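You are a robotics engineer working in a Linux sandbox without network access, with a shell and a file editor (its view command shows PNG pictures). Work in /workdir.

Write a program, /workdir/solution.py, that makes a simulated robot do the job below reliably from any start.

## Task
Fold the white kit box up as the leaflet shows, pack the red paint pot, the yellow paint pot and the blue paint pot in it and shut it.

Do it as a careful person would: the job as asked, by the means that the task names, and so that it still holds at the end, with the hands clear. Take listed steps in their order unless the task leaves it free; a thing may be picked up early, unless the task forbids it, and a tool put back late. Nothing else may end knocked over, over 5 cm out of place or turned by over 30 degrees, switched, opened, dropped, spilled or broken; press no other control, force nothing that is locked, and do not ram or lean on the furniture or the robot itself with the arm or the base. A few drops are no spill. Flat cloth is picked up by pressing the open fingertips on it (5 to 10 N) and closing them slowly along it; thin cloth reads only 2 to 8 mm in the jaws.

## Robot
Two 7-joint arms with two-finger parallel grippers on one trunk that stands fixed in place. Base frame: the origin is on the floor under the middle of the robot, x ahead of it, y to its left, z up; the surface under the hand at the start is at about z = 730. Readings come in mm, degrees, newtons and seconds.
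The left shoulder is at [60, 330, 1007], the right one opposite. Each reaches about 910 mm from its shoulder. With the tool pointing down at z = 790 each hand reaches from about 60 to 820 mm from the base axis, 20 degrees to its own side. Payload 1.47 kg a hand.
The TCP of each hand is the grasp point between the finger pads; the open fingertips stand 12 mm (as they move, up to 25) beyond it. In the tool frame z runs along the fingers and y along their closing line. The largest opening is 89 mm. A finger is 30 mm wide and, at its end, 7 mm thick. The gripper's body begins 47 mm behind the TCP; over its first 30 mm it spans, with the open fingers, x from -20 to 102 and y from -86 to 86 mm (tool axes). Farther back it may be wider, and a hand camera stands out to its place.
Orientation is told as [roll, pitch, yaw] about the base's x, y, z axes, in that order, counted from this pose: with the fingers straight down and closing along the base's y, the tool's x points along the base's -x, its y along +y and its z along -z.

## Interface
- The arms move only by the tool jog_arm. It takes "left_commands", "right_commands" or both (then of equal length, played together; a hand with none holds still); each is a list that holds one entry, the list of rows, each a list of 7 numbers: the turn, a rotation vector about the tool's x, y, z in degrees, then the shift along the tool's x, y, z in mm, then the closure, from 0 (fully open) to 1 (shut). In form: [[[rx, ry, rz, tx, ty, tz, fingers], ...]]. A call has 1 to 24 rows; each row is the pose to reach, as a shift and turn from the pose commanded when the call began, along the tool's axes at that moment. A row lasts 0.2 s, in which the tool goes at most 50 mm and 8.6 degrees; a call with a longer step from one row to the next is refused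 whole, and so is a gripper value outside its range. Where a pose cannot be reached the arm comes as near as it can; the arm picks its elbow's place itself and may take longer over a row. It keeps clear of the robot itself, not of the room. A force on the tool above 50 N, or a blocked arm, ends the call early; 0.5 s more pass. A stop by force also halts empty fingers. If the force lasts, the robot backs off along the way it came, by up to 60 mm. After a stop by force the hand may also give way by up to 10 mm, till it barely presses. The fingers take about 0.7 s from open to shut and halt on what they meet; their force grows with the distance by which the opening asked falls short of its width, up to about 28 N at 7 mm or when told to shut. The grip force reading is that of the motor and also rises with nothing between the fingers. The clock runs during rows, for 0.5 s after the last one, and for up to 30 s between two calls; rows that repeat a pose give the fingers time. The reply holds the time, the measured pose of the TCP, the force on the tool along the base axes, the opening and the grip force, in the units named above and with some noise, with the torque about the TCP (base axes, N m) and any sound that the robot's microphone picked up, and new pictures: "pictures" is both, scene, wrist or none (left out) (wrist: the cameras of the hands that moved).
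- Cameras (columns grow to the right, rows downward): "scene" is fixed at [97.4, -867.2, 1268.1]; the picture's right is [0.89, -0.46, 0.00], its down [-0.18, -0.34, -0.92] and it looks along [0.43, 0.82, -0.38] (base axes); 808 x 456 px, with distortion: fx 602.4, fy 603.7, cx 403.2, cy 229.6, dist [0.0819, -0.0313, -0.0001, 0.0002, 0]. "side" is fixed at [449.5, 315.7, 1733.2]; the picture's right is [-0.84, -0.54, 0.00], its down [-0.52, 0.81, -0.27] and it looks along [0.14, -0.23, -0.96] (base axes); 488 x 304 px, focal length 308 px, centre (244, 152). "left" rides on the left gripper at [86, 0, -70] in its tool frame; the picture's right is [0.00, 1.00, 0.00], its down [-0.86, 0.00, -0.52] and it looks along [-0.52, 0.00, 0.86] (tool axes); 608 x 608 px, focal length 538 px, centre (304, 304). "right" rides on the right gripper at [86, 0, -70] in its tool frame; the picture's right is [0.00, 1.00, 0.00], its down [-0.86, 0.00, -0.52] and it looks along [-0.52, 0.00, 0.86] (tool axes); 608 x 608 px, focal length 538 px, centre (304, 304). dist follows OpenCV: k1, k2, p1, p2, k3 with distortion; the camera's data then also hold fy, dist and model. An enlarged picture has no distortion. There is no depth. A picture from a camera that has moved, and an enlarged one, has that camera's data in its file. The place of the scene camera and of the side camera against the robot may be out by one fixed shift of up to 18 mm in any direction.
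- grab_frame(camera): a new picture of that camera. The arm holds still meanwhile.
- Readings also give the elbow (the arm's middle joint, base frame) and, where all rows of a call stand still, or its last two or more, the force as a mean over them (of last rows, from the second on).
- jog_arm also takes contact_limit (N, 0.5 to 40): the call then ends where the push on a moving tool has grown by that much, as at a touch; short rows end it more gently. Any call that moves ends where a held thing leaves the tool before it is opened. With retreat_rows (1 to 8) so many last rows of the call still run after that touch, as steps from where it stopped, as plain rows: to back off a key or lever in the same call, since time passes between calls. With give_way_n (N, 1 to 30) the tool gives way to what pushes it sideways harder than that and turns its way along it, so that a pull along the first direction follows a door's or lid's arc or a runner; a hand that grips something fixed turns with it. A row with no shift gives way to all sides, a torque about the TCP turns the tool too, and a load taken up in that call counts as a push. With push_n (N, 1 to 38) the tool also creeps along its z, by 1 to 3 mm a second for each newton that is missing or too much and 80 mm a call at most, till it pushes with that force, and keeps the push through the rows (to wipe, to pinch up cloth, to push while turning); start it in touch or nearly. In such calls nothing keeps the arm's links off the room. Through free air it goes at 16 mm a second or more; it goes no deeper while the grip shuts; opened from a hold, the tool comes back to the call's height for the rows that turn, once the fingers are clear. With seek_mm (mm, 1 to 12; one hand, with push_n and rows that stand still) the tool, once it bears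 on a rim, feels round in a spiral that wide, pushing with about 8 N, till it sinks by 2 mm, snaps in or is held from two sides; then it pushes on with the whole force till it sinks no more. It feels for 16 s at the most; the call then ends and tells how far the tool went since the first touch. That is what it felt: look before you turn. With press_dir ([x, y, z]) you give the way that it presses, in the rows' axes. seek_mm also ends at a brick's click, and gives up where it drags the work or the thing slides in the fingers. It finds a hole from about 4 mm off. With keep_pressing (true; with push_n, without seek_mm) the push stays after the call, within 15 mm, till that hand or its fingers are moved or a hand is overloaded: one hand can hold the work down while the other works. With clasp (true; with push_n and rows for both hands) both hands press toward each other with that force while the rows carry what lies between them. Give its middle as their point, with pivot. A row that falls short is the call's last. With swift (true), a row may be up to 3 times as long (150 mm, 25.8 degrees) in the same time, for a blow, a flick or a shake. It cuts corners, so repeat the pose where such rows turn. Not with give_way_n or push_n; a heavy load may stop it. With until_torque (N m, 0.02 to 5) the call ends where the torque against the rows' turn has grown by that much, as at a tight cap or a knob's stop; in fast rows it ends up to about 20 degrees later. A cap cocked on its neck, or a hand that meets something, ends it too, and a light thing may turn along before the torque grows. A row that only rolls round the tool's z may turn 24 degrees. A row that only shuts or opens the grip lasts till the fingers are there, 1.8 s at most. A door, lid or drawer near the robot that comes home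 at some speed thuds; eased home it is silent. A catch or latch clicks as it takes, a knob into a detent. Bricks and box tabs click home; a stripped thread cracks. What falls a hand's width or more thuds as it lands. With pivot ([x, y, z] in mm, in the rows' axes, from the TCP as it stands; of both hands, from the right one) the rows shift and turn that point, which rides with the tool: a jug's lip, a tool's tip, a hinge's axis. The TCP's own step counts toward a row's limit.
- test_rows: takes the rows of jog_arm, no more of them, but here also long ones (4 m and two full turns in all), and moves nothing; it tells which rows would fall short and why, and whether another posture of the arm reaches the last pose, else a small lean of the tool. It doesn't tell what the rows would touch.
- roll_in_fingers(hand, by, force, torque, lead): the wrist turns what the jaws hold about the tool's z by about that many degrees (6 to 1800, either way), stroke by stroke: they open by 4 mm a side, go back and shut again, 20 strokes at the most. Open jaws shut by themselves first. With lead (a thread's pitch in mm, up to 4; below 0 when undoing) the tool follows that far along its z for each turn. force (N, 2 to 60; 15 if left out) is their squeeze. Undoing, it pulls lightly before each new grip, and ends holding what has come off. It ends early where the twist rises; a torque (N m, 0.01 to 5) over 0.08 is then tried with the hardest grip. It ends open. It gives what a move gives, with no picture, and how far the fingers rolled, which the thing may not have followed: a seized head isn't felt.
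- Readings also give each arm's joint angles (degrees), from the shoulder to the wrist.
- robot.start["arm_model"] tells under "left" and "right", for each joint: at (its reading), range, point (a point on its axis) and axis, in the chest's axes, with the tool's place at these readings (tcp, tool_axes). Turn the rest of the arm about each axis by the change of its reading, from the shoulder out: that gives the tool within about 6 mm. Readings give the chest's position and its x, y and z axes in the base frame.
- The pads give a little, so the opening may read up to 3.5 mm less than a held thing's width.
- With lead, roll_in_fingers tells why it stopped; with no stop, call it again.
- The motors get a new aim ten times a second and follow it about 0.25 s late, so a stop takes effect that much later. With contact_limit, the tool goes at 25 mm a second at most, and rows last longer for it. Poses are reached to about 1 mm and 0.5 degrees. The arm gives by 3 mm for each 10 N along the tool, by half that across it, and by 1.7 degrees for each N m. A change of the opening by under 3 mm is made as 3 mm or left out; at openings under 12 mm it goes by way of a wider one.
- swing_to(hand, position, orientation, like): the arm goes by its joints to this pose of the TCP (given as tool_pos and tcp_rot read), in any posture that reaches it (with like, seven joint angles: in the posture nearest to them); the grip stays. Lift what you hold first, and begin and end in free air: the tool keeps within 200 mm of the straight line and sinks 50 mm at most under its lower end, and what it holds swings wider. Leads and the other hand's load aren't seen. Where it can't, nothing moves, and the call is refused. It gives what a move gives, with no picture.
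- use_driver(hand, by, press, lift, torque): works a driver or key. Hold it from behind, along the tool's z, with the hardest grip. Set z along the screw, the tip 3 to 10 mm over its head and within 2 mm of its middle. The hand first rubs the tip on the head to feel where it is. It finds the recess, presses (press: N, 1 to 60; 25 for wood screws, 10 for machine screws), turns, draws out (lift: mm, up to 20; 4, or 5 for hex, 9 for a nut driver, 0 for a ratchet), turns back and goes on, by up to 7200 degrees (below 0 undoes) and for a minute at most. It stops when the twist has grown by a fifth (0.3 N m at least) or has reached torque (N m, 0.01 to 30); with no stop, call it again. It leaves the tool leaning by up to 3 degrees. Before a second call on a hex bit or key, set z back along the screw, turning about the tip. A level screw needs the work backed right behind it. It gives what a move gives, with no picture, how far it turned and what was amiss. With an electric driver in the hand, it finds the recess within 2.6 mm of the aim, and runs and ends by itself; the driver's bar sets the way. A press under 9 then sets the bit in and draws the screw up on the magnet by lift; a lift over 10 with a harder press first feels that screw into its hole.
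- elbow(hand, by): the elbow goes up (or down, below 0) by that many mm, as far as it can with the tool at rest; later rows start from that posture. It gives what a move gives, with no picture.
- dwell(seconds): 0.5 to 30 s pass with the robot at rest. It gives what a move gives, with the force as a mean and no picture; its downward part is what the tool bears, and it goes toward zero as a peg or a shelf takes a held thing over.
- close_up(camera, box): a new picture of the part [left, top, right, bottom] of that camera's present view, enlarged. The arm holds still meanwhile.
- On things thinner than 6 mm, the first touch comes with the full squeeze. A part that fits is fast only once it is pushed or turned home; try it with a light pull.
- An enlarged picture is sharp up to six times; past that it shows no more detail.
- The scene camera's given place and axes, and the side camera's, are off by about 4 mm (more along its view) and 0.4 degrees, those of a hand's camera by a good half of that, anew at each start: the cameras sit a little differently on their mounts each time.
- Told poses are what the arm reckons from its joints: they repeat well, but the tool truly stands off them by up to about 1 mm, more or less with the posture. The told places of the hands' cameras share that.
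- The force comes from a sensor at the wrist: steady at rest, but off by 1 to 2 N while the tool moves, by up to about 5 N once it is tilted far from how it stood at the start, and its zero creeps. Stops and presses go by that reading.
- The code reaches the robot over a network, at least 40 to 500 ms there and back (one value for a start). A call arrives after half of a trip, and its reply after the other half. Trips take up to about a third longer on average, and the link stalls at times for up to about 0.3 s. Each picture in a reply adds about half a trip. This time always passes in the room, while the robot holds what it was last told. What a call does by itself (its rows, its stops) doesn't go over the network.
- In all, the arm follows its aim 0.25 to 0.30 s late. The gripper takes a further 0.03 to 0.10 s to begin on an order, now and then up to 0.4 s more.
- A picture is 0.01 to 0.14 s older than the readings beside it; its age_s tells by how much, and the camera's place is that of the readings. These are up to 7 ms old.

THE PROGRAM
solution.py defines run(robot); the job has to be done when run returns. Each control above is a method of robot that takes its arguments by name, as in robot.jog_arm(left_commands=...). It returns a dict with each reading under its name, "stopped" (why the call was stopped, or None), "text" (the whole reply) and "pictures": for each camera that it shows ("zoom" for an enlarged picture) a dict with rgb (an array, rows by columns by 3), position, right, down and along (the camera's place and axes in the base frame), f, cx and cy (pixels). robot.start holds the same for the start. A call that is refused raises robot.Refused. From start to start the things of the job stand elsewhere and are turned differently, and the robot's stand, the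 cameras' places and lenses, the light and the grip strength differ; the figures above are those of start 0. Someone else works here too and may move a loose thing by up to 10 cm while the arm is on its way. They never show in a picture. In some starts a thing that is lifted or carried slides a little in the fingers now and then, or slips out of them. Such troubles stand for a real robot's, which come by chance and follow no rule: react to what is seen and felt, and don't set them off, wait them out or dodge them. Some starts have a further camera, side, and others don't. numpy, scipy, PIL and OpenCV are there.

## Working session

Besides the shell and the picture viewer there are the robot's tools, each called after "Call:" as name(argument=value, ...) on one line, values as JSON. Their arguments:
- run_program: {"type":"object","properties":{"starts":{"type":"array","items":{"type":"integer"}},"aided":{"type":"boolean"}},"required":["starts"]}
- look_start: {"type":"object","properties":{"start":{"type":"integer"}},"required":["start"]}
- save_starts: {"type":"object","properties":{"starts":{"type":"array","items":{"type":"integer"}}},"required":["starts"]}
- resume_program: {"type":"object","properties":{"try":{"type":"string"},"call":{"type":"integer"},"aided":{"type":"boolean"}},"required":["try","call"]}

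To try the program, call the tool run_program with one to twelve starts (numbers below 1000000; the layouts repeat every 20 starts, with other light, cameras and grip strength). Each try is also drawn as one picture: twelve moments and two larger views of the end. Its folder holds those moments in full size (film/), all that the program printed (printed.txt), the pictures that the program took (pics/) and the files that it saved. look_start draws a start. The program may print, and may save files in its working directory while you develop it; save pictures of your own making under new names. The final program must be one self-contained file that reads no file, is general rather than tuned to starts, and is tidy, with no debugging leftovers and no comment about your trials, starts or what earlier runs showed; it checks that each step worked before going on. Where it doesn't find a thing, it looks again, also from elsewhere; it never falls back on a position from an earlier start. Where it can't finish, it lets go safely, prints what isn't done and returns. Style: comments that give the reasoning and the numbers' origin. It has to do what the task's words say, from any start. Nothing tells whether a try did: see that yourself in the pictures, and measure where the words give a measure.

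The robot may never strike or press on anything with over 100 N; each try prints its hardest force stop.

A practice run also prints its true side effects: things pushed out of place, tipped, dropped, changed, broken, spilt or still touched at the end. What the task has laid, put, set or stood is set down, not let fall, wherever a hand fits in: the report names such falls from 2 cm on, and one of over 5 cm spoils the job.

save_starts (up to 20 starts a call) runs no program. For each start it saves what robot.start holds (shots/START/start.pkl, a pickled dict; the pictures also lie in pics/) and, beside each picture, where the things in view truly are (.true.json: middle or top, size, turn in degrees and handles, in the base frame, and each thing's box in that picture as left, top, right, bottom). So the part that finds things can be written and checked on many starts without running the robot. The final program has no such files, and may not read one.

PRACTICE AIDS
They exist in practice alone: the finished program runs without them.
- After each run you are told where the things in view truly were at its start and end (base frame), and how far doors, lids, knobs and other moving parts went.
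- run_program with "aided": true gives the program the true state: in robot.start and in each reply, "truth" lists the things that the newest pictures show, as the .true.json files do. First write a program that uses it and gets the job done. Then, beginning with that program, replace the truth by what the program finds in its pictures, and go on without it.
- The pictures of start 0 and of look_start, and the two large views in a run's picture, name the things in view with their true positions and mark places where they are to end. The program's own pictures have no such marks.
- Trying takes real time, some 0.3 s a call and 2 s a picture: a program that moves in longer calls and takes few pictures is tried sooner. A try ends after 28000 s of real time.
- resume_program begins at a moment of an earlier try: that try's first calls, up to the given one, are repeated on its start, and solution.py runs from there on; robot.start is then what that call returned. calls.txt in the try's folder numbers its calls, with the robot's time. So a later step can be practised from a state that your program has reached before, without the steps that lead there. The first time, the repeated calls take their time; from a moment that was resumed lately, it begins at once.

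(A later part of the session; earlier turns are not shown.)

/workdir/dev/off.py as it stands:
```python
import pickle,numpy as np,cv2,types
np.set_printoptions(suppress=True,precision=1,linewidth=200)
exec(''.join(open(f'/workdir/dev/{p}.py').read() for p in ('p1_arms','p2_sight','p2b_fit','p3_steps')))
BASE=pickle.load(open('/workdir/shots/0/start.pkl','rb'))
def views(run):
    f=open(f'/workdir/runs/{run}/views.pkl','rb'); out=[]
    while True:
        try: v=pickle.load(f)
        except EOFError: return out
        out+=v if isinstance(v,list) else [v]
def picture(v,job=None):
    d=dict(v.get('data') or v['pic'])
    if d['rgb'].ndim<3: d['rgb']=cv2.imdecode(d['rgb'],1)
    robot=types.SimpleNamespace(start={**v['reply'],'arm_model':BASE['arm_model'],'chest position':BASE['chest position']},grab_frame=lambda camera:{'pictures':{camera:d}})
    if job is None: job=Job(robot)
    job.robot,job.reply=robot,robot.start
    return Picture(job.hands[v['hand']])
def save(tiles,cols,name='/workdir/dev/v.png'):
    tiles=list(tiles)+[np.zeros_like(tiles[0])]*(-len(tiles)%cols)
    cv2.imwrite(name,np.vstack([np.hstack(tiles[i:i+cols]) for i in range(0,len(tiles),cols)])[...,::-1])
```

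```bash
cd /workdir && cat dev/p2b_fit.py && cat dev/t16.py && cat dev/opts.py && cat dev/fault2.py && cat dev/build.sh
```

```text
# ------------------------------------------------------------------- fitting the model to a picture

def cut_edges(name):
    """The pairs of corners of a panel between which it is cut, not creased."""
    outline = np.array(PANELS[name][3], float)
    creases = [(at, out) for panel, (parent, at, out, _) in PANELS.items() if parent and name in (panel, parent)]
    pairs = [(k, (k + 1) % len(outline)) for k in range(len(outline))]
    return [pair for pair in pairs if all(np.abs((outline[list(pair)] - at) @ out).max() > 0.1 for at, out in creases)]


CUT_EDGES = [cut_edges(name) for name in PANELS]
# How far a crease can stand folded: these panels then meet others, and the rest spring back from more.
MOST = {**dict.fromkeys(PANELS, 124.0), "front wall": 92.0, "wall top": 92.0, "back wall": 92.0, "lid": 96.0}


def corners(box):
    return np.concatenate([slab.reshape(-1, 3) for slab in box.slabs()])


class Clues:
    """The card in one picture: it is far brighter in red than the table, and its cut edges are brown."""

    def __init__(self, picture):
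        self.picture = picture
        red, green, blue = cv2.split(cv2.GaussianBlur(picture.rgb, (0, 0), 0.9) + 6.0)
        table = picture.table_top()
        bright = red / np.median(red[table > 0])                # table 1, floor 1.2, shaded card 1.5, card 2.3
        self.white = bright + np.log(red / green)               # in deep shade, only its hue tells the card
        warmth = np.log(red / blue)
        brown = np.clip(warmth - np.median(warmth[bright > np.percentile(bright, 95)]), 0.0, 0.5)
        self.rim = cv2.morphologyEx(brown, cv2.MORPH_TOPHAT, np.ones((11, 11), np.uint8))
        # From -1 (surely not card) to 1; 0 where the robot hides the view or white may be the leaflet.
        self.card = (np.clip((bright - 1.35) / 0.25, -1.0, 1.0) * (1 - table) - table) * picture.seen
        if picture.hand.job.table:
            spots = picture.on_level(np.mgrid[:red.shape[1], :red.shape[0]].T, TABLE)
            self.card = np.minimum(self.card, picture.sample(picture.hand.job.table.before_leaflet, cells(spots)))

    def cover(self, box):
        return fill(self.card.shape, [self.picture.project(slab.reshape(-1, 3)) for slab in box.slabs()])

    def hidden(self, box, spots):
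        """Which of these points lie behind a panel."""
        pixels, hidden = self.picture.project(spots)[None], np.zeros(len(spots), bool)
        for slab in box.slabs():
            face, normal = slab.mean(axis=0), (slab[1, 0] - slab[0, 0]) / CARD
            behind = (spots - face[0]) @ normal * np.sign((self.picture.position - face[0]) @ normal) < -CARD / 2
            if behind.any():
                hidden |= behind & (self.picture.sample(fill(self.card.shape, [self.picture.project(face)]), pixels)[0] > 0)
        return hidden

    def traces(self, box):
        """Points 6 px apart on the box's outline and on the cut edges that the camera can see.

        Returns each as weights of the model's corners, its normal in the picture, and whether it
        lies on a cut edge."""
        points = corners(box)
        pixels, one = self.picture.project(points), np.eye(len(points))
        lines, first = [], 0
        for slab, cuts in zip(box.slabs(), CUT_EDGES):
            count, middle, facing = slab.shape[1], slab.mean(axis=(0, 1)), []
            for a, b in cuts:
                spot = slab[:, [a, b]].mean(axis=(0, 1))
                out, sight = np.cross(slab[0, b] - slab[0, a], slab[1, a] - slab[0, a]), self.picture.position - spot
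                if np.sign(out @ (spot - middle)) * out @ sight > 0.5 * np.linalg.norm(out) * np.linalg.norm(sight):
                    facing.append({a, b})
                    lines.append((*((one[first + k] + one[first + count + k]) / 2 for k in (a, b)), True))
            hull = cv2.convexHull(pixels[first:first + 2 * count].astype(np.float32), returnPoints=False)[:, 0]
            lines += [(one[first + a], one[first + b], False) for a, b in zip(hull, np.roll(hull, -1))
                      if {a % count, b % count} not in facing]
            first += 2 * count
        weights, normals, on_cut = [], [], []
        for start, end, cut in lines:
            run = (end - start) @ pixels
            length = np.linalg.norm(run)
            for share in np.arange(4.0, min(length, 900.0) - 3.0, 6.0) / length:
                weights.append(start + share * (end - start))
                normals.append([run[1] / length, -run[0] / length])
                on_cut.append(cut)
        weights, normals, on_cut = np.array(weights), np.array(normals), np.array(on_cut)
        across = self.picture.project(weights @ points)[:, None] + normals[:, None] * np.array([[-5.0], [3.0], [7.0]])
        covered = np.where(on_cut, self.hidden(box, weights @ points),
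                           self.picture.sample(self.cover(box), across)[:, 1:].any(axis=1))
        keep = self.picture.sample(self.picture.seen, across).all(axis=1) & ~covered
        return weights[keep], normals[keep], on_cut[keep]

    def match(self, box, reach):
        """The traces, and the pixel within `reach` along the normal where each really is (or NaN)."""
        weights, normals, on_cut = self.traces(box)
        if len(weights) < 10:
            return weights, normals, np.full(normals.shape, np.nan)
        pixels = self.picture.project(weights @ corners(box))
        steps = np.arange(-reach, reach + 0.1, 0.25)

        def profile(image, shift):
            return np.mean([self.picture.sample(image, (pixels + along * normals[:, ::-1] * [1, -1])[:, None]
                                                + normals[:, None] * (steps + shift)[:, None])
                            for along in (-2.0, 0.0, 2.0)], axis=0)

        # Strength 1 is a fifth of a clean edge's drop in brightness, or a third of a cut edge's brown.
        strength = np.where(on_cut[:, None], (profile(self.rim, -1.0) + profile(self.rim, 1.0)) / 0.2,
                            (profile(self.white, -1.5) - profile(self.white, 1.5)) / 0.2)
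        best = (strength * (1.0 - 0.3 * (steps / (reach + 4.0)) ** 2)).argmax(axis=1)
        found = (strength.max(axis=1) > 1.0) & (best > 0) & (best < len(steps) - 1)
        return weights, normals, pixels + normals * np.where(found, steps[best], np.nan)[:, None]

    def agreement(self, box):
        """The share of the traces that show where they should, in the worse of the two directions."""
        weights, normals, found = self.match(box, 4.0)
        near = np.linalg.norm(found - self.picture.project(weights @ corners(box)), axis=1) < 2.2
        return ((normals[near] ** 2).sum(axis=0) / ((normals ** 2).sum(axis=0) + 4.0)).min()

    def score(self, box):
        """How much card the model covers, plus the brown on its cut edges (6 by 8 px a point)."""
        weights, _, on_cut = self.traces(box)
        rim = self.picture.sample(cv2.dilate(self.rim, np.ones((5, 5), np.uint8)),
                                  self.picture.project(weights @ corners(box))[None])[0] if len(weights) else on_cut
        return (self.card * self.cover(box)).sum() + 48.0 * np.clip(rim[on_cut] / 0.2 - 0.3, None, 1.0).sum()


def refine(views, box, bent=(), hands=()):
    """Least squares on the box's place, the angles in `bent` and these hands' camera mounts."""
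    start = np.r_[box.centre, box.yaw, [box.angles[name] for name in bent], np.ravel([hand.mount for hand in hands])]
    # A mount is true to about 2.5 mm and 0.25 degrees; the other bounds only steady what is not seen.
    prior = np.r_[start[:3 + len(bent)], np.zeros(6 * len(hands))]
    spread = np.r_[20.0, 20.0, 10.0, [12.0] * len(bent), np.tile([2.5] * 3 + [0.25] * 3, len(hands))] / 3.0

    def model(values):
        for hand, mount in zip(hands, values[3 + len(bent):].reshape(-1, 6)):
            hand.mount = mount
        return box.moved(values[:2], values[2]).bent(dict(zip(bent, values[3:])))

    def misses(values, matches):
        points = corners(model(values))
        return np.concatenate([((view.picture.project(weights @ points) - found) * normals).sum(axis=1)
                               for view, (weights, normals, found) in zip(views, matches)])

    values = start
    for reach in (16.0, 12.0, 8.0, 5.0, 4.0):
        matches = [view.match(model(values), reach) for view in views]
        for _ in range(3):
            miss = misses(values, matches)
            slopes = np.array([(misses(values + step, matches) - miss) / 0.05 for step in 0.05 * np.eye(len(values))]).T
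            slopes, miss = slopes[np.isfinite(miss)], miss[np.isfinite(miss)]
            weighted = slopes.T / (1.0 + (4.0 * miss / reach) ** 2)         # Cauchy weights, against strays
            values = values - np.linalg.solve(weighted @ slopes + np.diag(spread ** -2),
                                              weighted @ miss + (values - prior) / spread ** 2)
            values[3:3 + len(bent)] = np.clip(values[3:3 + len(bent)], 0.0, [MOST[name] for name in bent])
    return model(values)


def search(views, box, yaws):
    """Slide the box's outline over the plan at each of these yaws; returns (score, box) of the best.

    Card inside the outline counts for it and card just outside against it, so the leaflet's wide
    white face scores nothing."""
    card = np.clip(sum(view.picture.sample(view.card, view.picture.project(PLAN)) for view in views), -1.0, 1.0)
    results = []
    for yaw in yaws:
        turned = box.moved(box.centre, yaw)
        shadows = [views[0].picture.on_level(views[0].picture.project(slab.reshape(-1, 3)), TABLE) for slab in turned.slabs()]
        outline = fill((281, 281), [cells(shadow) - cells(turned.centre) + 140.0 for shadow in shadows]).astype(np.float32)
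        scores = cv2.filter2D(card, -1, outline - cv2.GaussianBlur(outline, (0, 0), 15.0 / CELL), borderType=cv2.BORDER_CONSTANT)
        results.append((scores.max(), turned.moved(PLAN[np.unravel_index(scores.argmax(), scores.shape)][:2], yaw)))
    return max(results, key=lambda result: result[0])


def find_blank(pictures):
    """The flat blank, whichever way its lid lies, or None.

    Each picture is fitted by itself: until their mounts are known, two cameras may differ by 10 mm."""
    views = [Clues(picture) for picture in pictures]
    _, box = max((search(views, Box((500.0, 150.0), 0.0, side), np.arange(-87.0, 90.0, 3.0)) for side in (1, -1)),
                 key=lambda result: result[0])
    view, box = max(((view, refine([view], box)) for view in views), key=lambda fit: fit[0].agreement(fit[1]))
    return box if view.agreement(box) > 0.4 else None


def fit_mounts(pictures, box):
    views = [Clues(picture) for picture in pictures]
    box = refine(views, box, hands=list({picture.hand: None for picture in pictures}))
    if sorted(view.agreement(box) for view in views)[1] < 0.6:
        raise Trouble("the pictures of the blank do not agree")
    return box


def fit_box(picture, before, unsure):
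    """The box near where it was, or else anywhere in the picture; None if the model fits nowhere.

    `unsure` has the creases to be measured, each with the angle that is expected of it."""
    view, box = Clues(picture), before.bent(unsure)
    for moved in (False, True):
        if moved:
            box = search([view], box, box.yaw + np.arange(-36.0, 37.0, 3.0))[1]
        fit = refine([view], box)
        fit = max(fit, fit.bent(before.angles), key=view.score)
        for name in unsure:
            best = max((fit.bent({name: angle}) for angle in np.arange(0.0, MOST[name], 3.0)), key=view.score)
            if view.score(best) > view.score(fit) + 100.0:      # a hidden panel is left as it is
                fit = best
        fit = refine([view], fit, list(unsure))
        if view.agreement(fit) > 0.6:
            return fit
    return None

from t3 import *
V=views('053_start57')
F=('front wall','wall top','inner wall')
def sh(b,view): return f"{b.centre} {b.yaw:.1f} {[round(b.angles[k]) for k in F]} sc {view.score(b):.0f} ag {view.agreement(b):.2f}"
for v in V:
    if v['call'] in (188,209,224,243,258,260):
        p=picture(v); p.hand.mount=v['mount']; view=Clues(p); tr=Box(*v['true']); before=Box(*v['prior']); unsure=v['bent']
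        print(v['call'],'true',sh(tr,view))
        fit=refine([view],before.bent(unsure)); print('  ',sh(fit,view))
        fit = max(fit, fit.bent(before.angles), key=view.score); print('  ',sh(fit,view))
        for name in unsure:
            best = max((fit.bent({name: angle}) for angle in np.arange(0.0, MOST[name], 3.0)), key=view.score)
            if view.score(best) > view.score(fit) + 100.0: fit = best
        print('  ',sh(fit,view)); fit = refine([view], fit, list(unsure)); print('  ',sh(fit,view))
USE_TRUTH=False; RESUME=('049_start57',8); LAST=8; TRIES=7
SPEC=[('prise_front','on(*point)',0.4),('prise_front','on(60, 6)',0.1),('roll_over','STAND_UP if',0.3),('roll_over','ROLL_OVER',0.5),('lock_front','grip(7.0)',1)]
INJECT=open('/workdir/dev/fault2.py').read()
_go1=Hand.go; _S['seen']={}
def _fgo(s,way,step=30.0,settle=0,touch=None):
    f=_sys._getframe(1)
    while f.f_code.co_name in('shift','grip','travel'): f=f.f_back
    if SPEC and f.f_code.co_name==SPEC[0][0] and SPEC[0][1] in _SRC[f.f_lineno-1]:
        _,_,share=SPEC.pop(0); P=s.spread(way,step); k=max(1,round(share*len(P))); log('FAULT in',f.f_code.co_name,k,'of',len(P))
        _go1(s,[(t+a[:,2]*tip_length(w),a,w) for t,a,w in P[:k]],step*1.05,0,touch)
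        raise Trouble('injected')
    return _go1(s,way,step,settle,touch)
_SRC=open('/workdir/solution.py').read().split('\n')
Hand.go=_fgo
#!/bin/bash
# build.sh [final]
cd /workdir
if [ "$1" = final ]; then cat dev/p1_arms.py dev/p2_sight.py dev/p2b_fit.py dev/p3_steps.py > solution.py; else cat dev/p1_arms.py dev/p2_sight.py dev/p2b_fit.py dev/p3_steps.py dev/h.py > solution.py; fi
python3 -m pyflakes solution.py 2>/dev/null | head; python3 -c "import ast;ast.parse(open('solution.py').read())"
```

```bash
cd /workdir && sed -n 305,640p dev/p3_steps.py
```

```text
    return np.array([(x * wide, y * thick, -up) for wide, thick, up in sections for x in (1, -1) for y in (1, -1)]) @ axes.T


def sweep_ear(place, sign):
    """Swing an ear round to 167 degrees, so that it stays at about 88: any farther in, and the
    inner wall would come down on its top edge.

    The fingers lean away from the holder and push low down: a push near the top would tip the
    side inward and wedge the ear's lower corner on the card."""
    hand = place.worker
    axes = hand.lean_to_reach([place.point(sign * 145, 130, 13), place.point(sign * 75, 40, 13)], place.tool(270, 20))

    def on(t, clear=0.0):
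        along, normal = place.axes @ [-sign * sin(t), cos(t), 0], place.axes @ [sign * cos(t), sin(t), 0]
        # The crease resists most at first, so the fingers begin far out on the ear.
        spot = place.point(sign * (SIDE_U + 1.5), EAR_V, 13) + (46.0 - t / 20.0) * along
        return spot + normal * (CARD / 2 + clear - (fingertip(axes) @ normal).min()), axes, 0.0

    first = on(-10, 20.0)                       # the ear may be bent back, and its side lean out
    hand.travel(first[0] + 75.0 * UP, axes, 0.0)
    hand.go([first], 20)
    if np.linalg.norm(hand.tip() - first[0]) > 4.0:
        raise Trouble("the fingers have landed on an ear")
    hand.go([on(t, -1.0) for t in np.linspace(0, 167, 18)], 25, settle=4)
    back = [on(t) for t in np.linspace(167, 80, 6)[1:]]
    hand.go(back + [(back[-1][0] + 75.0 * UP, axes, 0.0)], 25)


def fold_ears(job, end):
    """Fold in the two ears at the "back" or "front"."""
    side = job.box.side if end == "back" else -job.box.side
    # An ear's 5 N would turn the box about a lighter hold, or one farther from it.
    place = hold(job, side, 0, -25, 32.0)
    for which, sign in SIGNS.items():
        name = f"{which} {end} ear"
        if job.box.angles[name] < 75.0:
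            job.unsure = {f"{which} side": 76.0, name: 88.0}
            sweep_ear(job.place(side), sign)
            watch(place)
            look(job, place.worker)
        if job.box.angles[name] < 75.0:
            raise Trouble(f"the {name} does not stay in")
    release(place.holder)


def square_sides(job, place):
    """Folding the ears pushes the sides out, and their creases let them stay so: push them back."""
    hand = place.worker
    for which, sign in SIGNS.items():
        if job.box.angles[f"{which} side"] > 81.0:
            continue
        job.unsure[f"{which} side"] = 85.0
        out = sign * place.u
        axes = hand.lean_to_reach([place.point(sign * 140, -20, 30)], place.tool(180))
        spot = place.point(sign * SIDE_U, 40, 38) - out * (fingertip(axes) @ out).min()
        hand.travel(spot + 30.0 * out + 55.0 * UP, axes, 0.0)
        hand.go([(spot + 30.0 * out, axes, 0.0)])
        hand.go([(spot, axes, 0.0)], 8, settle=1)
        hand.go([(spot + 15.0 * out, axes, 0.0), (spot + 15.0 * out + 55.0 * UP, axes, 0.0)], 25)
    watch(place)
    look(job, hand)
    if min(job.box.angles["near side"], job.box.angles["far side"]) < 78.0:
        raise Trouble("a side stands too far out for the front wall")


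def prise_front(place):
    """Lift the long front flap, so that its edge stays 24 mm up. Returns the place of the front wall's crease.

    Pushed end on, the flap buckles at the wall top with the front wall still flat, so the edge
    is led round that crease, the push growing from 11 to 17 N as friction allows."""
    hand, length = place.worker, WALL_HIGH + WALL_TOP + INNER_WALL
    edge = Edge(hand, place.point(0, WALL_V), place.v, length, place.tool(90))
    edge.feel_floor()
    end, bias = edge.load(length, edge.floor - 0.6, 10.0)
    give, push = hand.give(), edge.push()

    def on(t, newtons):
        a = WALL_HIGH + WALL_TOP * cos(t / 2) + INNER_WALL * cos(t) + CARD / 2 * sin(t)
        z = WALL_TOP * sin(t / 2) + INNER_WALL * sin(t) + CARD / 2 * (1 - cos(t))
        slope = t - min(t / 3, 17.0)
        force = (newtons * cos(slope) - push) * edge.out + newtons * sin(slope) * UP
        return edge.at(end - length + a, edge.floor + z, bias - give @ force)

    hand.go([on(*point) for point in ((3, 11), (8, 13), (14, 15), (20, 16), (27, 17), (34, 17), (41, 17),
                                      (48, 16), (55, 15), (62, 15), (69, 14))], 8, settle=1)
    lifted = edge.push() > 2.5
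    hand.go([on(60, 6), edge.at(100, 42), edge.at(125, 42), edge.at(125, 60)], 12)
    if not lifted:
        raise Trouble("the front flap slips off the fingers")
    return edge.crease + edge.out * (end - length + 0.8) + UP * edge.floor


# Ways of the inner fingertip: out from the front wall's crease, up, the tool's lean, the opening.
# With the flap's edge on their back, the leaning fingers rise steeply: that bends the front wall's
# crease, where a level push would bend only the inner wall's.
LIFT = ((98, 20, 37, 0), (90, 31, 37, 0))
STAND_UP = ((78, 41, 37, 0), (62, 54, 37, 0), (42, 66, 37, 0), (20, 78, 37, 0), (0, 84, 37, 0),
            (-18, 87, 37, 20), (-36, 84, 37, 44))
# A wall that has been up before leans at 40 to 50 degrees; the outer finger alone stands it up.
STAND_UP_AGAIN = ((-4, 125, 37, 85), (-4, 76, 37, 85), (-40, 85, 37, 85), (-63, 94, 37, 85), (-40, 84, 37, 56))
# Astride the wall, the inner finger draws the inner wall down. It slides toward the crease as it goes
# and so pulls the wall against the outer finger: a wall pushed inward levers the ears into the way.
ROLL_OVER = ((-46, 73, 37, 62), (-47, 63, 37, 63), (-44, 54, 35, 57), (-40.5, 46, 29, 49.5), (-36, 39, 21, 41.5),
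             (-31, 32, 12, 34.5), (-25, 27, 4, 27.5), (-18, 26, 0, 20))


def go_under(hand, poses):
    """Slip the fingers under the flap and begin to lift it.

    A step in a finger's back stands 14 mm above the tip and has to pass under the flap's edge, so
    the tip's lower corner keeps within 1 mm of the table."""
    for _ in range(3):
        hand.go(poses((128, 60, 37, 0), (128, 12, 37, 0)), 20, settle=2)
        free, low = hand.force(), 4.6 - (hand.tip() - hand.aim())[2]
        hand.go(poses((124, low, 37, 0), (104, low, 37, 0)), 6, settle=1)
        hand.go(poses(*LIFT), 8, settle=2)
        if np.linalg.norm(hand.force() - free) < 4.0:           # a sliding edge pushes with 2 N, a caught one with 6
            return
        hand.go(poses((80, 39, 37, 0), (128, 30, 37, 0)), 10)   # bent farther, the edge stays higher
    raise Trouble("the fingers do not get under the front flap")


def roll_over(place, box):
    """Raise the front wall and turn its inner wall in. Ends with the wall between the fingers."""
    hand, flat = place.worker, box.angles["front wall"] < 25.0
    edge_up = box.slabs()[list(PANELS).index("inner wall")][..., 2].max() > TABLE + 18.0
    # 35 mm off the middle, where the palm comes to lie once the hand leans along the wall.
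    crease = (place.point(0, WALL_V) if edge_up else prise_front(place)) + 35.0 * place.u

    def poses(*way):
        return [(crease + place.v * (a + width / 2 * cos(lean)) + UP * (z - width / 2 * sin(lean)),
                 place.tool(180, lean), width) for a, z, lean, width in way]

    if flat:
        go_under(hand, poses)
    hand.go(poses(*(STAND_UP if flat else STAND_UP_AGAIN)), 10 if flat else 20, settle=1)
    hand.go(poses(*ROLL_OVER), 5, settle=1)
    if np.linalg.norm(hand.tip() - hand.aim()) > 16.0 or hand.read("width") > 38.0:     # a free wall leaves 30
        raise Trouble("the inner wall does not go down")
    middle = crease - 3.5 * place.v
    hand.go([(middle + 30.0 * UP, place.tool(180, 0, -20), 20.0), (middle + 28.0 * UP, place.tool(180, 0, -45), 20.0),
             (middle + 22.0 * UP, place.tool(180, 0, -45), 18.0)], 10, settle=1)


def press_wall(hand):
    """Press the wall top flat with the edge of the palm.

    With the hand leaning 45 degrees along the wall, the palm meets the top when the tips are 21 mm up."""
    free = hand.force() * [1, 1, 0]
    hand.unloaded = hand.aim()
    for newtons in (8.0, 14.0, 20.0, 25.0, 29.0, 32.0, 35.0, 37.0):     # the tabs take about 27 N
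        hand.shift(-hand.give() @ (newtons * UP - (hand.force() - free)), 3, settle=2)
    hand.job.call("dwell", seconds=8.0)
    spot, hand.unloaded = hand.unloaded, None
    hand.go([(spot + 1.0 * UP, hand.axes, hand.width)], 5, settle=1)
    unpinch(hand)


def lock_front(job, side):
    """Raise the front wall, roll its inner wall over the ears and click the tabs into their slots."""
    square_sides(job, hold(job, side, 0, -50, 30.0, (0, 0.6)))
    place = job.place(side)
    if job.box.angles["front wall"] < 82.0:
        job.clicks = 0
    job.unsure = {"front wall": 50.0, "wall top": 35.0, "inner wall": 75.0}     # should the tabs not take
    roll_over(place, job.box)
    # One full squeeze brings the tabs over their slots. The pads stick, so after it they only guide.
    place.worker.grip(0.0)
    if place.worker.read("width") > 14.0:       # the two walls with an ear between them read 9
        raise Trouble("the inner wall has not turned in")
    place.worker.grip(7.0)
    release(place.holder)
    press_wall(place.worker)
    if job.clicks < 2:
        raise Trouble("the front wall's tabs have not clicked home")


def fold_front(job):
    """Lock the front wall, unless both tabs have clicked already, and see that it stays up by itself."""
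    side = -job.box.side
    if job.clicks < 2:
        lock_front(job, side)
    job.box = job.box.bent({"wall top": 87.0, "inner wall": 93.0, "near front ear": 90.0, "far front ear": 90.0})
    job.unsure = {"front wall": 90.0, "near side": 89.0, "far side": 89.0}
    place = job.place(side)
    watch(place)
    look(job, place.worker)
    if job.box.angles["front wall"] < 82.0:
        job.clicks = 0
        raise Trouble("the front wall does not stay up")


# ---------------------------------------------------------------------------------------- the pots

# In the box, clear of each other, of the fingers, and of where the wings and the flap come down.
# The last three are spares, for when a pot has come down elsewhere.
POT_SPOTS = ((47, 28), (-47, 28), (0, -22), (50, -22), (-50, -22), (0, 30))
POT_GRIP = 6.0                                  # the fingertips' height over a pot's bottom
OVER_WALLS = WALL_HIGH + 20.0                   # the front wall is 58 mm high, and a pot may slide in the fingers


def see_pots(job, picture):
    """Note the pots that show in this picture, and return their colours."""
    seen = picture.pots()
    for colour, (spot, lid) in seen.items():
        job.pots[colour], job.lids[colour] = spot, lid
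    return set(seen)


def find_pots(job, colours=POTS):
    """Look over the table for these pots, from other spots too if one is hidden."""
    missing = set(colours)
    for side, spot in ((-1, None), (-1, (640.0, -260.0)), (-1, (500.0, 30.0)), (1, None)):
        if spot:
            overlook(job, 1)
        missing -= see_pots(job, overlook(job, side, spot))
        if not missing:
            return
    raise Trouble(f"the {missing.pop()} pot is not to be seen")


def at_cells(plan, points):
    columns, rows = np.round(cells(points)).astype(int).T
    return plan[np.clip(rows, 0, plan.shape[0] - 1), np.clip(columns, 0, plan.shape[1] - 1)]


def room_round(job, colour):
    """On the plan: how far it is to the nearest standing panel, or to a pot other than this."""
    standing = [cells(slab.reshape(-1, 3)) for slab in job.box.slabs() if slab[..., 2].max() > TABLE + 12.0]
    return np.min([clearance(1 - fill(PLAN.shape[:2], standing))]
                  + [np.linalg.norm(PLAN - job.pots[other], axis=2) - POT_RADIUS for other in POTS if other != colour], axis=0)


def over_spot(hand, spot, yaw=None):
    """The tool's axes over a spot. Unless a yaw is given, the camera is toward the shoulder: a lean
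    for reach is then about the closing line, and the pads stay upright on a pot."""
    if yaw is None:
        out = spot - hand.shoulder
        yaw = hand.side * max(hand.side * np.degrees(np.arctan2(out[1], out[0])) + 12.0, -10.0)
    yaw = hand.side * ((hand.side * yaw + 20.0) % 180.0 - 20.0)     # half a turn gives the same grip
    return hand.lean_to_reach([spot + 10.0 * UP, spot + 100.0 * UP], turn(UP, yaw) @ DOWN_POSE)


def pot_tool(job, hand, colour):
    """Across a pot that lies; else the handiest way that has 8 mm of room for both fingers."""
    spot, lid, room = job.pots[colour], job.lids[colour], room_round(job, colour)
    if not lid[2]:
        return over_spot(hand, spot, np.degrees(np.arctan2(lid[1], lid[0])))
    handy = hand.lean_and_yaw(over_spot(hand, spot))[1]
    fingers = np.array([(x, y, 0.0) for x in (-HALF_WIDE, 0.0, HALF_WIDE) for y in (-45.0, -33.0, 33.0, 45.0)])
    return over_spot(hand, spot, max(handy + hand.side * np.arange(0.0, 180.0, 10.0),
                                     key=lambda yaw: min(at_cells(room, spot + fingers @ turn(UP, yaw).T).min(), 8.0)))


def pot_grip(spot, axes):
    return spot + UP * (POT_GRIP + HALF_WIDE * abs(axes[2, 0]) + POT_RADIUS * abs(axes[2, 1]))


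def holds_pot(hand):
    return 2 * POT_RADIUS - 7.0 < hand.read("width") < 2 * POT_RADIUS + 5.0 and hand.width < 2 * POT_RADIUS - 7.0


def hover_over(job, hand, colour):
    """Bring the hand over a pot, and see from there that the pot has not been moved meanwhile."""
    for _ in range(4):
        pot = job.pots[colour]
        hand.travel(pot + 95.0 * UP, over_spot(hand, pot), OPENING)
        if colour not in see_pots(job, Picture(hand)):
            find_pots(job, [colour])
        elif np.linalg.norm(job.pots[colour] - pot) < 12.0:
            return
    raise Trouble(f"the {colour} pot does not stay in its place")


def pick_pot(job, hand, colour, axes):
    grip = pot_grip(job.pots[colour] + CARD * UP, axes)
    hand.go([(grip + 85.0 * UP, axes, OPENING), (grip + 55.0 * UP, axes, 66.0)], 15)
    if hand.go([(grip, hand.axes, 66.0)], touch=5.0):
        raise Trouble(f"the fingers have met something over the {colour} pot")
    hand.grip(30.0, to_carry=True)
    if not holds_pot(hand):
        raise Trouble(f"the fingers have missed the {colour} pot")
    hand.pot = colour


def set_down(hand, spot):
    """Lower the pot until it stands, since it may have slid in the fingers, and only then let go."""
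    grip = pot_grip(spot, hand.axes)
    hand.go([(grip + (hand.aim() - grip)[2] * UP, hand.axes, hand.width)])
    if not holds_pot(hand):
        raise Trouble("the pot has slipped from the fingers")
    if hand.go([(grip - 5.0 * UP, hand.axes, hand.width)], touch=4.0) and hand.tip()[2] > grip[2] + 22.0:
        raise Trouble("something is under the pot")
    hand.go([(hand.tip() + 0.5 * UP, hand.axes, hand.width)])
    hand.pot = None
    hand.grip(58.0)
    hand.shift(85.0 * UP)
    hand.grip(OPENING)


def pot_hand(job, colour):
    return job.hands["right" if job.pots[colour][1] < 280.0 else "left"]


def work_area(job):
    """On the plan: where the blank and the low parts of the hands have still to pass."""
    box, (for_walls, for_lid) = job.box, stations(job)

    def strip(at, half, v, to_v):
        return cells(at.points([(half, v), (half, to_v), (-half, to_v), (-half, v)]))

    outlines = []
    if box.angles["front wall"] < 80.0:
        outlines += [cells(slab.reshape(-1, 3)) for at in way_to(box, for_walls) for slab in at.slabs()]
        box = box.moved(for_walls, 0.0)
        outlines += [strip(box, 160, -160, 160), strip(box, 90, -300, 0)]       # the roll-over's knuckles
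    for at in way_to(box, for_lid):
        outlines += [strip(at, 110, -110, 350), strip(at, 140, 140, 300)]
    outlines += [strip(at, 180, 240, 290), strip(at, 20, 300, 390)]             # the fingers round the lid
    return fill(PLAN.shape[:2], outlines)


def spare_spot(job, hand, colour, outward=0.0):
    """The nearest spot for a pot that is out of the way and within easy reach, with room for the
    fingers all round, and for a hand that lies low that far `outward`."""
    room = room_round(job, colour) - 10.0
    room = np.min([clearance(1 - work_area(job)), clearance(job.table.bare)]
                  + [np.roll(room, -hand.side * step, axis=1) for step in range(int(outward / CELL) + 1)], axis=0)
    reach = np.linalg.norm((PLAN - hand.shoulder)[..., :2], axis=2)
    cost = (np.linalg.norm(PLAN - job.pots[colour], axis=2) + 50.0 * np.maximum(55.0 - room, 0.0)
            + 5.0 * np.maximum(reach - 680.0, 0.0) + 5.0 * np.maximum(300.0 - reach, 0.0))
    return PLAN[np.unravel_index(cost.argmin(), cost.shape)]


def move_pot(job, hand, colour, spot, over, first, last):
    """Take a pot with the tool's axes `first`, lift it by `over` and set it down there with `last`."""
```

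```bash
cd /workdir && cat dev/t3.py && cat dev/t4.py && cat dev/h.py && cat dev/sum.sh && ls runs 2>/dev/null | tail; ls
```

```text
from off import *
import sys,time
SH={'near side':'NS','far side':'FS','near back ear':'NBE','far back ear':'FBE','near front ear':'NFE','far front ear':'FFE','front wall':'FW','wall top':'WT','inner wall':'IW','back wall':'BW','lid':'LID','near wing':'NW','far wing':'FWG','flap':'LF'}
def unsure(v): return v['bent'] if isinstance(v['bent'],dict) else {k:v['true'][3][k]//20*20+10 for k in v['bent'][::-1]}
def calib(V):
    job=None; P=[]
    S=[v for v in V if v['who'] in('overlook<survey','calibrate<survey')][:6]
    for v in S: p=picture(v,job); job=p.hand.job; P.append(p)
    t=time.time(); b=find_blank(P[:2]); t1=time.time(); T=Box(*S[0]['true'])
    print('blank',b.centre-T.centre,round(b.yaw-T.yaw,2),b.side==T.side,round(t1-t,1),'s')
    b=fit_mounts(P,b); np.set_printoptions(precision=2)
    print('mounts',b.centre-T.centre,round(b.yaw-T.yaw,2),[h.mount for h in job.hands.values()],[round(Clues(p).agreement(b),2) for p in P],round(time.time()-t1,1),'s'); np.set_printoptions(precision=1)
    return job,b
def draw(view,b,txt=''):
    im=view.picture.rgb.astype(np.uint8).copy(); w,n,f=view.match(b,4.0); px=view.picture.project(w@corners(b))
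    for p,q in zip(px,f): cv2.circle(im,np.round(p).astype(int).tolist(),1,(0,0,255) if np.linalg.norm(p-q)<2.2 else (255,0,0),-1)
    cv2.putText(im,txt,(5,15),0,0.5,(255,255,0),1); return im
if __name__=='__main__':
  for run in sys.argv[1].split(','):
    V=views(run); job,b=calib(V); T=[]; want=[int(a) for a in sys.argv[2].split(',')] if len(sys.argv)>2 else None
    for v in V:
        if not v['who'].startswith('look') or (want and v['call'] not in want): continue
        p=picture(v,job); tr=Box(*v['true']); pr=Box(*v['prior']); t=time.time(); f=fit_box(p,pr,unsure(v)); t=time.time()-t
        view=Clues(p)
        if f is None: print(v['call'],'NONE',round(view.agreement(refine([view],tr,list(v['bent']))),2),v['bent'])
        else: print(v['call'],v['hand'][0],f.centre-tr.centre,round(f.yaw-tr.yaw,1),'ag',round(view.agreement(f),2),' '.join(f'{SH[k]} {f.angles[k]:.0f}/{tr.angles[k]:.0f}' for k in v['bent']),f'{t:.1f}s')
        if want: T.append(draw(view,f or tr,str(v['call'])))
    if want: save(T,3)
"""evaluate fit_box on all stored looks; prior = truth-based (previous true angles for the unsure creases)"""
from off import *
import sys,time,glob,os,multiprocessing as mp
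SH={'near side':'NS','far side':'FS','near back ear':'NBE','far back ear':'FBE','near front ear':'NFE','far front ear':'FFE','front wall':'FW','wall top':'WT','inner wall':'IW','back wall':'BW','lid':'LID','near wing':'NW','far wing':'FWG','flap':'LF'}
def setup(V):
    job=None; P=[]
    S=[v for v in V if v['who'] in('overlook<survey','calibrate<survey')][:6]
    for v in S: p=picture(v,job); job=p.hand.job; P.append(p)
    b=find_blank(P[:2]); b=fit_mounts(P,b); pots={}
    for p in P[:2]: pots.update(p.pots())
    job.table=TableTop(P[:2],b,pots); job.box=b
    return job
def one(run):
    cv2.setNumThreads(1); V=views(run); job=setup(V); out=[]; last=None; same=None
    for v in V:
        if not v['who'].startswith('look') or v['true'] is None: continue
        p=picture(v,job); tr=Box(*v['true']); pr=Box(*v['prior']); un=dict(v['bent'])
        if len(un)>6: continue
        if un.get('lid')==93.0: tr=tr.bent({'back wall':88.,'lid':94.})
        if un.get('lid')==12.0: tr=tr.bent({'back wall':37.,'lid':12.})
        if pr.angles['front wall']>100: pr=pr.bent({'front wall':90.})
        if pr.angles['lid']<-3: pr=pr.bent({'lid':0. if 'lid' in un or pr.angles['back wall']<20 else 12.,'back wall':0. if 'lid' in un or pr.angles['back wall']<20 else 37.})
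        t=time.time(); f=fit_box(p,pr,un); t=time.time()-t
        if f is None: out.append((run,v['call'],v['step'],None)); continue
        out.append((run,v['call'],v['step'],np.linalg.norm(f.centre-tr.centre),abs(f.yaw-tr.yaw),Clues(p).agreement(f),{SH[k]:(round(f.angles[k]),round(tr.angles[k])) for k in un},t))
    return out
if __name__=='__main__':
    runs=[os.path.basename(d) for a in sys.argv[1:] for d in sorted(glob.glob(f'/workdir/runs/{a}_start*'))]
    R=sum(mp.Pool().map(one,runs,1),[])
    G=[r for r in R if r[3] is not None]
    print(len(R),'looks; none',len(R)-len(G),'pos mean/max',np.mean([r[3] for r in G]).round(2),max(r[3] for r in G).round(1),'yaw',np.mean([r[4] for r in G]).round(2),'agree pct',np.percentile([r[5] for r in G],[0,1,5,50]).round(2).tolist(),'time',np.mean([r[7] for r in G]).round(2),max(r[7] for r in G))
    for k in SH.values():
        e=[r[6][k][0]-r[6][k][1] for r in G if k in r[6]]
        if e: print(k,len(e),min(e),round(np.mean(e),1),max(e),end=' | ')
    print()
    for r in R:
        if r[3] is None: print(r)
        elif r[3]>3.5 or r[4]>1.3 or r[5]<0.66 or any(abs(a-b)>6 for a,b in r[6].values()): print(r[:3],round(r[3],1),round(r[4],1),round(r[5],2),r[6])


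# ======================= test harness (not part of the program) =======================
import sys as _sys, pickle as _pk, os as _os, time as _time
np.set_printoptions(suppress=True,precision=1,linewidth=200)
_log=open('log.txt','w'); _views=open('views.pkl','wb'); _S=dict(calls=0,truth={},job=None,fresh=set())
def log(*a): print(*[round(float(x),1) if isinstance(x,float) else x for x in a],file=_log,flush=True)
def _who():
    f=_sys._getframe(2); out=[]
    while f and len(out)<2:
        n=f.f_code.co_name
        if n not in('shift','grip','travel','_go','<lambda>','run','face'): out.append(n)
        f=f.f_back
    return '<'.join(out)
class _Robot:
    def __init__(s,r): s._r=r; s.start=dict(r.start); s.Refused=r.Refused
    def __getattr__(s,k):
        def f(**a):
            r=getattr(s._r,k)(**a); _S['calls']+=1; _S['last']=r
            if r.get('truth'): _S['truth'].update({t['name']:t for t in r['truth']}); _S['fresh']={t['name'] for t in r['truth']}
            if k not in('grab_frame','close_up'):
                for l in r['text'].split('\n'):
                    h=l.split(':')[0]
                    if not (h in ('stops so far','time','chest position','chest axes') or h.startswith(('left_','right_')) or 'joints allow' in h or 'as much as was asked' in l or 'of its own' in l): log('  NOTE',l[:200],*([r['left_wrist_force'],r['right_wrist_force']] if l.startswith('stopped') else []))
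            return r
        return f
_SPH=np.array([(0,0,10,16),(0,0,-20,20),(0,25,-42,26),(0,-25,-42,26),(0,15,-72,38),(0,-15,-72,38),(-10,0,-105,48),(0,0,-150,48),(0,0,-200,50),(0,0,-247,55),(95,0,-80,30),(70,0,-110,16),(48,0,-130,16)],float)
_go0=Hand.go
def _go(s,way,step=30.0,settle=0,touch=None):
    o=[h for h in s.job.hands.values() if h is not s][0]; op,oa=o.measured(); Q=op+_SPH[:,:3]@oa.T
    best=min((np.linalg.norm((p+_SPH[:,:3]@a.T)[:,None]-Q[None],axis=2)-_SPH[:,3][:,None]-_SPH[:,3][None]).min() for p,a,w in s.spread(way,step))
    try: return _go0(s,way,step,settle,touch)
    finally:
        b=s.job.box; t=s.tip()-TABLE*UP
        if b is not None: P=s.job.place(b.side); t=P.axes.T@(s.tip()-P.origin)
        log(f" {_S['calls']} {s.name[0]} {_who()}",t,'F',s.force(),'w',float(s.read('width')),'q',s.read('joint angles').round().astype(int)[[3,5,6]],f'CLOSE {best:.0f}' if best<20 else '',*([_S['truth'].get('white kit box '+k,{}).get('now') for k in('front wall','wall top','inner wall','left front ear','right front ear')] if 'press_wall' in _who() or 'roll' in _who() or '_front' in _who() or 'go_under' in _who() else []))
Hand.go=_go
_SHORT={'near side':'NS','far side':'FS','near back ear':'NBE','far back ear':'FBE','near front ear':'NFE','far front ear':'FFE','front wall':'FW','wall top':'WT','inner wall':'IW','back wall':'BW','lid':'LID','near wing':'NW','far wing':'FWG','flap':'LF'}
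def _show(b): return f"({b.centre[0]:.1f},{b.centre[1]:.1f},{b.yaw:.1f}) "+' '.join(f'{v}={b.angles[k]:.0f}' for k,v in _SHORT.items() if abs(b.angles[k])>0.6)
def _tname(k,side): return 'white kit box '+k.replace('near','left' if side>0 else 'right').replace('far','right' if side>0 else 'left').replace('wing','lid wing').replace('flap','lid flap')
def _true_box(before=None):
    T=_S['truth']
    if 'white kit box' not in T: return None
    b=T['white kit box']; yaw=b['yaw']; side=1 if abs(yaw)<90 else -1; yaw=(yaw+90)%180-90
    A=dict(before.angles) if before else dict.fromkeys(PANELS,0.0)
    for k in _SHORT:
        n=k.replace('near','left' if side>0 else 'right').replace('far','right' if side>0 else 'left').replace('wing','lid wing').replace('flap','lid flap')
        if 'white kit box '+n in _S['fresh']: A[k]=float(T['white kit box '+n]['now'])
    P=[T['white kit box '+k].get('pivot') for k in('front wall','back wall','lid') if 'white kit box '+k in _S['fresh'] and (k!='lid' or abs(A['back wall'])<1)]
    if len(P)>1:
        d=(np.array(P[-1])-P[0])*side; y2=np.degrees(np.arctan2(-d[0],d[1]))
        if np.hypot(*d[:2])>150: yaw=float(np.clip(y2,yaw-0.5,yaw+0.5))
    return Box(b['centre'][:2],yaw,side,A)
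_pic0=Picture.__init__
def _pic(s,hand):
    _pic0(s,hand); job=hand.job; d=dict(_S['last']['pictures'][hand.name]); d['rgb']=cv2.imencode('.png',np.asarray(d['rgb']))[1]
    t=_true_box(job.box); b=job.box; f=_sys._getframe(1)
    pack_=lambda b:None if b is None else (b.centre,b.yaw,b.side,b.angles)
    _pk.dump(dict(call=_S['calls'],hand=hand.name,who=_who(),data=d,reply={k:v for k,v in job.reply.items() if k not in('pictures','truth')},width={n:h.width for n,h in job.hands.items()},true=pack_(t),prior=pack_(b),bent=dict(job.unsure),mount=hand.mount.copy(),pots={c:_S['truth'][c+' paint pot']['centre'] for c in POTS if c+' paint pot' in _S['fresh']},step=_S.get('step')),_views); _views.flush()
Picture.__init__=_pic
_pots0=Picture.pots
def _pots(s):
    r=_pots0(s); T=_S['truth']
    log('POTS',_S['calls'],*[f"{c} {v[0][:2]} lid {v[1]} true {[T.get(c+' paint pot',{}).get(k) for k in('centre','tilt')]}" for c,v in r.items()]); return r
Picture.pots=_pots
_fit0=fit_box
def fit_box(picture,before,unsure):
    t0=_time.process_time(); f=_fit0(picture,before,unsure); t=_true_box(before)
    if f is None: log('LOOK',_S['calls'],'NONE', 'TRUE '+_show(t) if t else ''); return None
    if t is None: log('LOOK',_S['calls'],_show(f)); return f
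    bad=np.linalg.norm(f.centre-t.centre)>3.5 or abs(f.yaw-t.yaw)>1.3 or any(abs(f.angles[k]-t.angles[k])>6 for k in unsure if k in _SHORT and _tname(k,t.side) in _S['fresh'])
    log('LOOK',_S['calls'],_show(t),'err',f.centre-t.centre,round(f.yaw-t.yaw,1),*[f'{_SHORT[k]}:{f.angles[k]:.0f}' for k in unsure if k in _SHORT],'MISFIT' if bad else '')
    return t if bad and USE_TRUTH else f
def _wrap(n,what,step):
    def f(job):
        _S['step']=what; log('STEP',n,what,'call',_S['calls'],'t',job.reply['time'])
        try: return step(job)
        except Trouble as e: log('TROUBLE',e); raise
    return f
exec(open('/workdir/dev/opts.py').read())
STEPS=[(w,_wrap(n,w,s)) for n,(w,s) in enumerate(STEPS)]
_run0=run
def run(robot):
    r=_Robot(robot)
    base=_pk.load(open('/workdir/shots/0/start.pkl','rb'))
    for k in('arm_model','chest position'): r.start.setdefault(k,base[k])
    job=Job(r); first=0
    if RESUME:
        c=[(_pk.load(open(f'/workdir/runs/{old}/state{first}.pkl','rb')),first,old) for old,first in (RESUME if isinstance(RESUME,list) else [RESUME])]
        st,first,old=min(c,key=lambda e:sum(np.abs(np.array(e[0]['reply'][k])-r.start[k]).sum() for k in('left_tool_pos','right_tool_pos','left_joint angles','right_joint angles')) if 'left_tool_pos' in r.start else 0); log('RESUMED',old,first)
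        job.box=Box(*st['box']); job.pots=st['pots']; job.lids=st.get('lids',dict.fromkeys(POTS,UP)); job.clicks=st.get('clicks',2*(first>8)); job.unsure=st.get('unsure',{}); job.table=TableTop.__new__(TableTop); job.table.__dict__.update(st['table']); _S['calls']=st['calls']
        for n,h in job.hands.items(): h.__dict__.update(st['hands'][n])
        job.reply=st['reply']
    for n,(what,step) in list(enumerate(STEPS))[first:LAST+1]:
        if job.table: _pk.dump(dict(box=(job.box.centre,job.box.yaw,job.box.side,job.box.angles),pots=job.pots,lids=job.lids,clicks=job.clicks,unsure=job.unsure,table=job.table.__dict__,calls=_S['calls'],reply={k:v for k,v in job.reply.items() if k not in('pictures','truth')},hands={k:{a:v for a,v in h.__dict__.items() if a!='job'} for k,h in job.hands.items()}),open(f'state{n}.pkl','wb'))
        for k in range(TRIES):
            try: step(job); break
            except Trouble as e:
                print(f'Could not {what}: {e}.')
                if k<TRIES-1: let_go(job)
        else:
            log('FAILED',what); return
        if n==1: log('TABLE',job.table.edge,job.table.back,stations(job),job.pots,[h.mount for h in job.hands.values()])
    log('DONE t',job.reply['time'])
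if 'INJECT' in globals(): exec(INJECT)
#!/bin/bash
# sum.sh run-number [tail lines on failure]: one block per start
for d in /workdir/runs/$1_start*; do echo "== $(basename $d)"; grep -E "TROUBLE|FAILED|DONE|NOTE|CLOSE|MISFIT|NONE" $d/log.txt | cut -c1-${3:-150} | tail -${4:-12}; if ! grep -q DONE $d/log.txt; then tail -${2:-8} $d/log.txt | cut -c1-150; else grep -E "LOOK|TRUE" $d/log.txt | tail -2; fi; done; date +%H:%M
049_start57
050_start55
051_start55
052_start20
052_start23
052_start27
052_start30
052_start36
052_start39
053_start57
dev
pics
runs
shots
solution.py
start0
```

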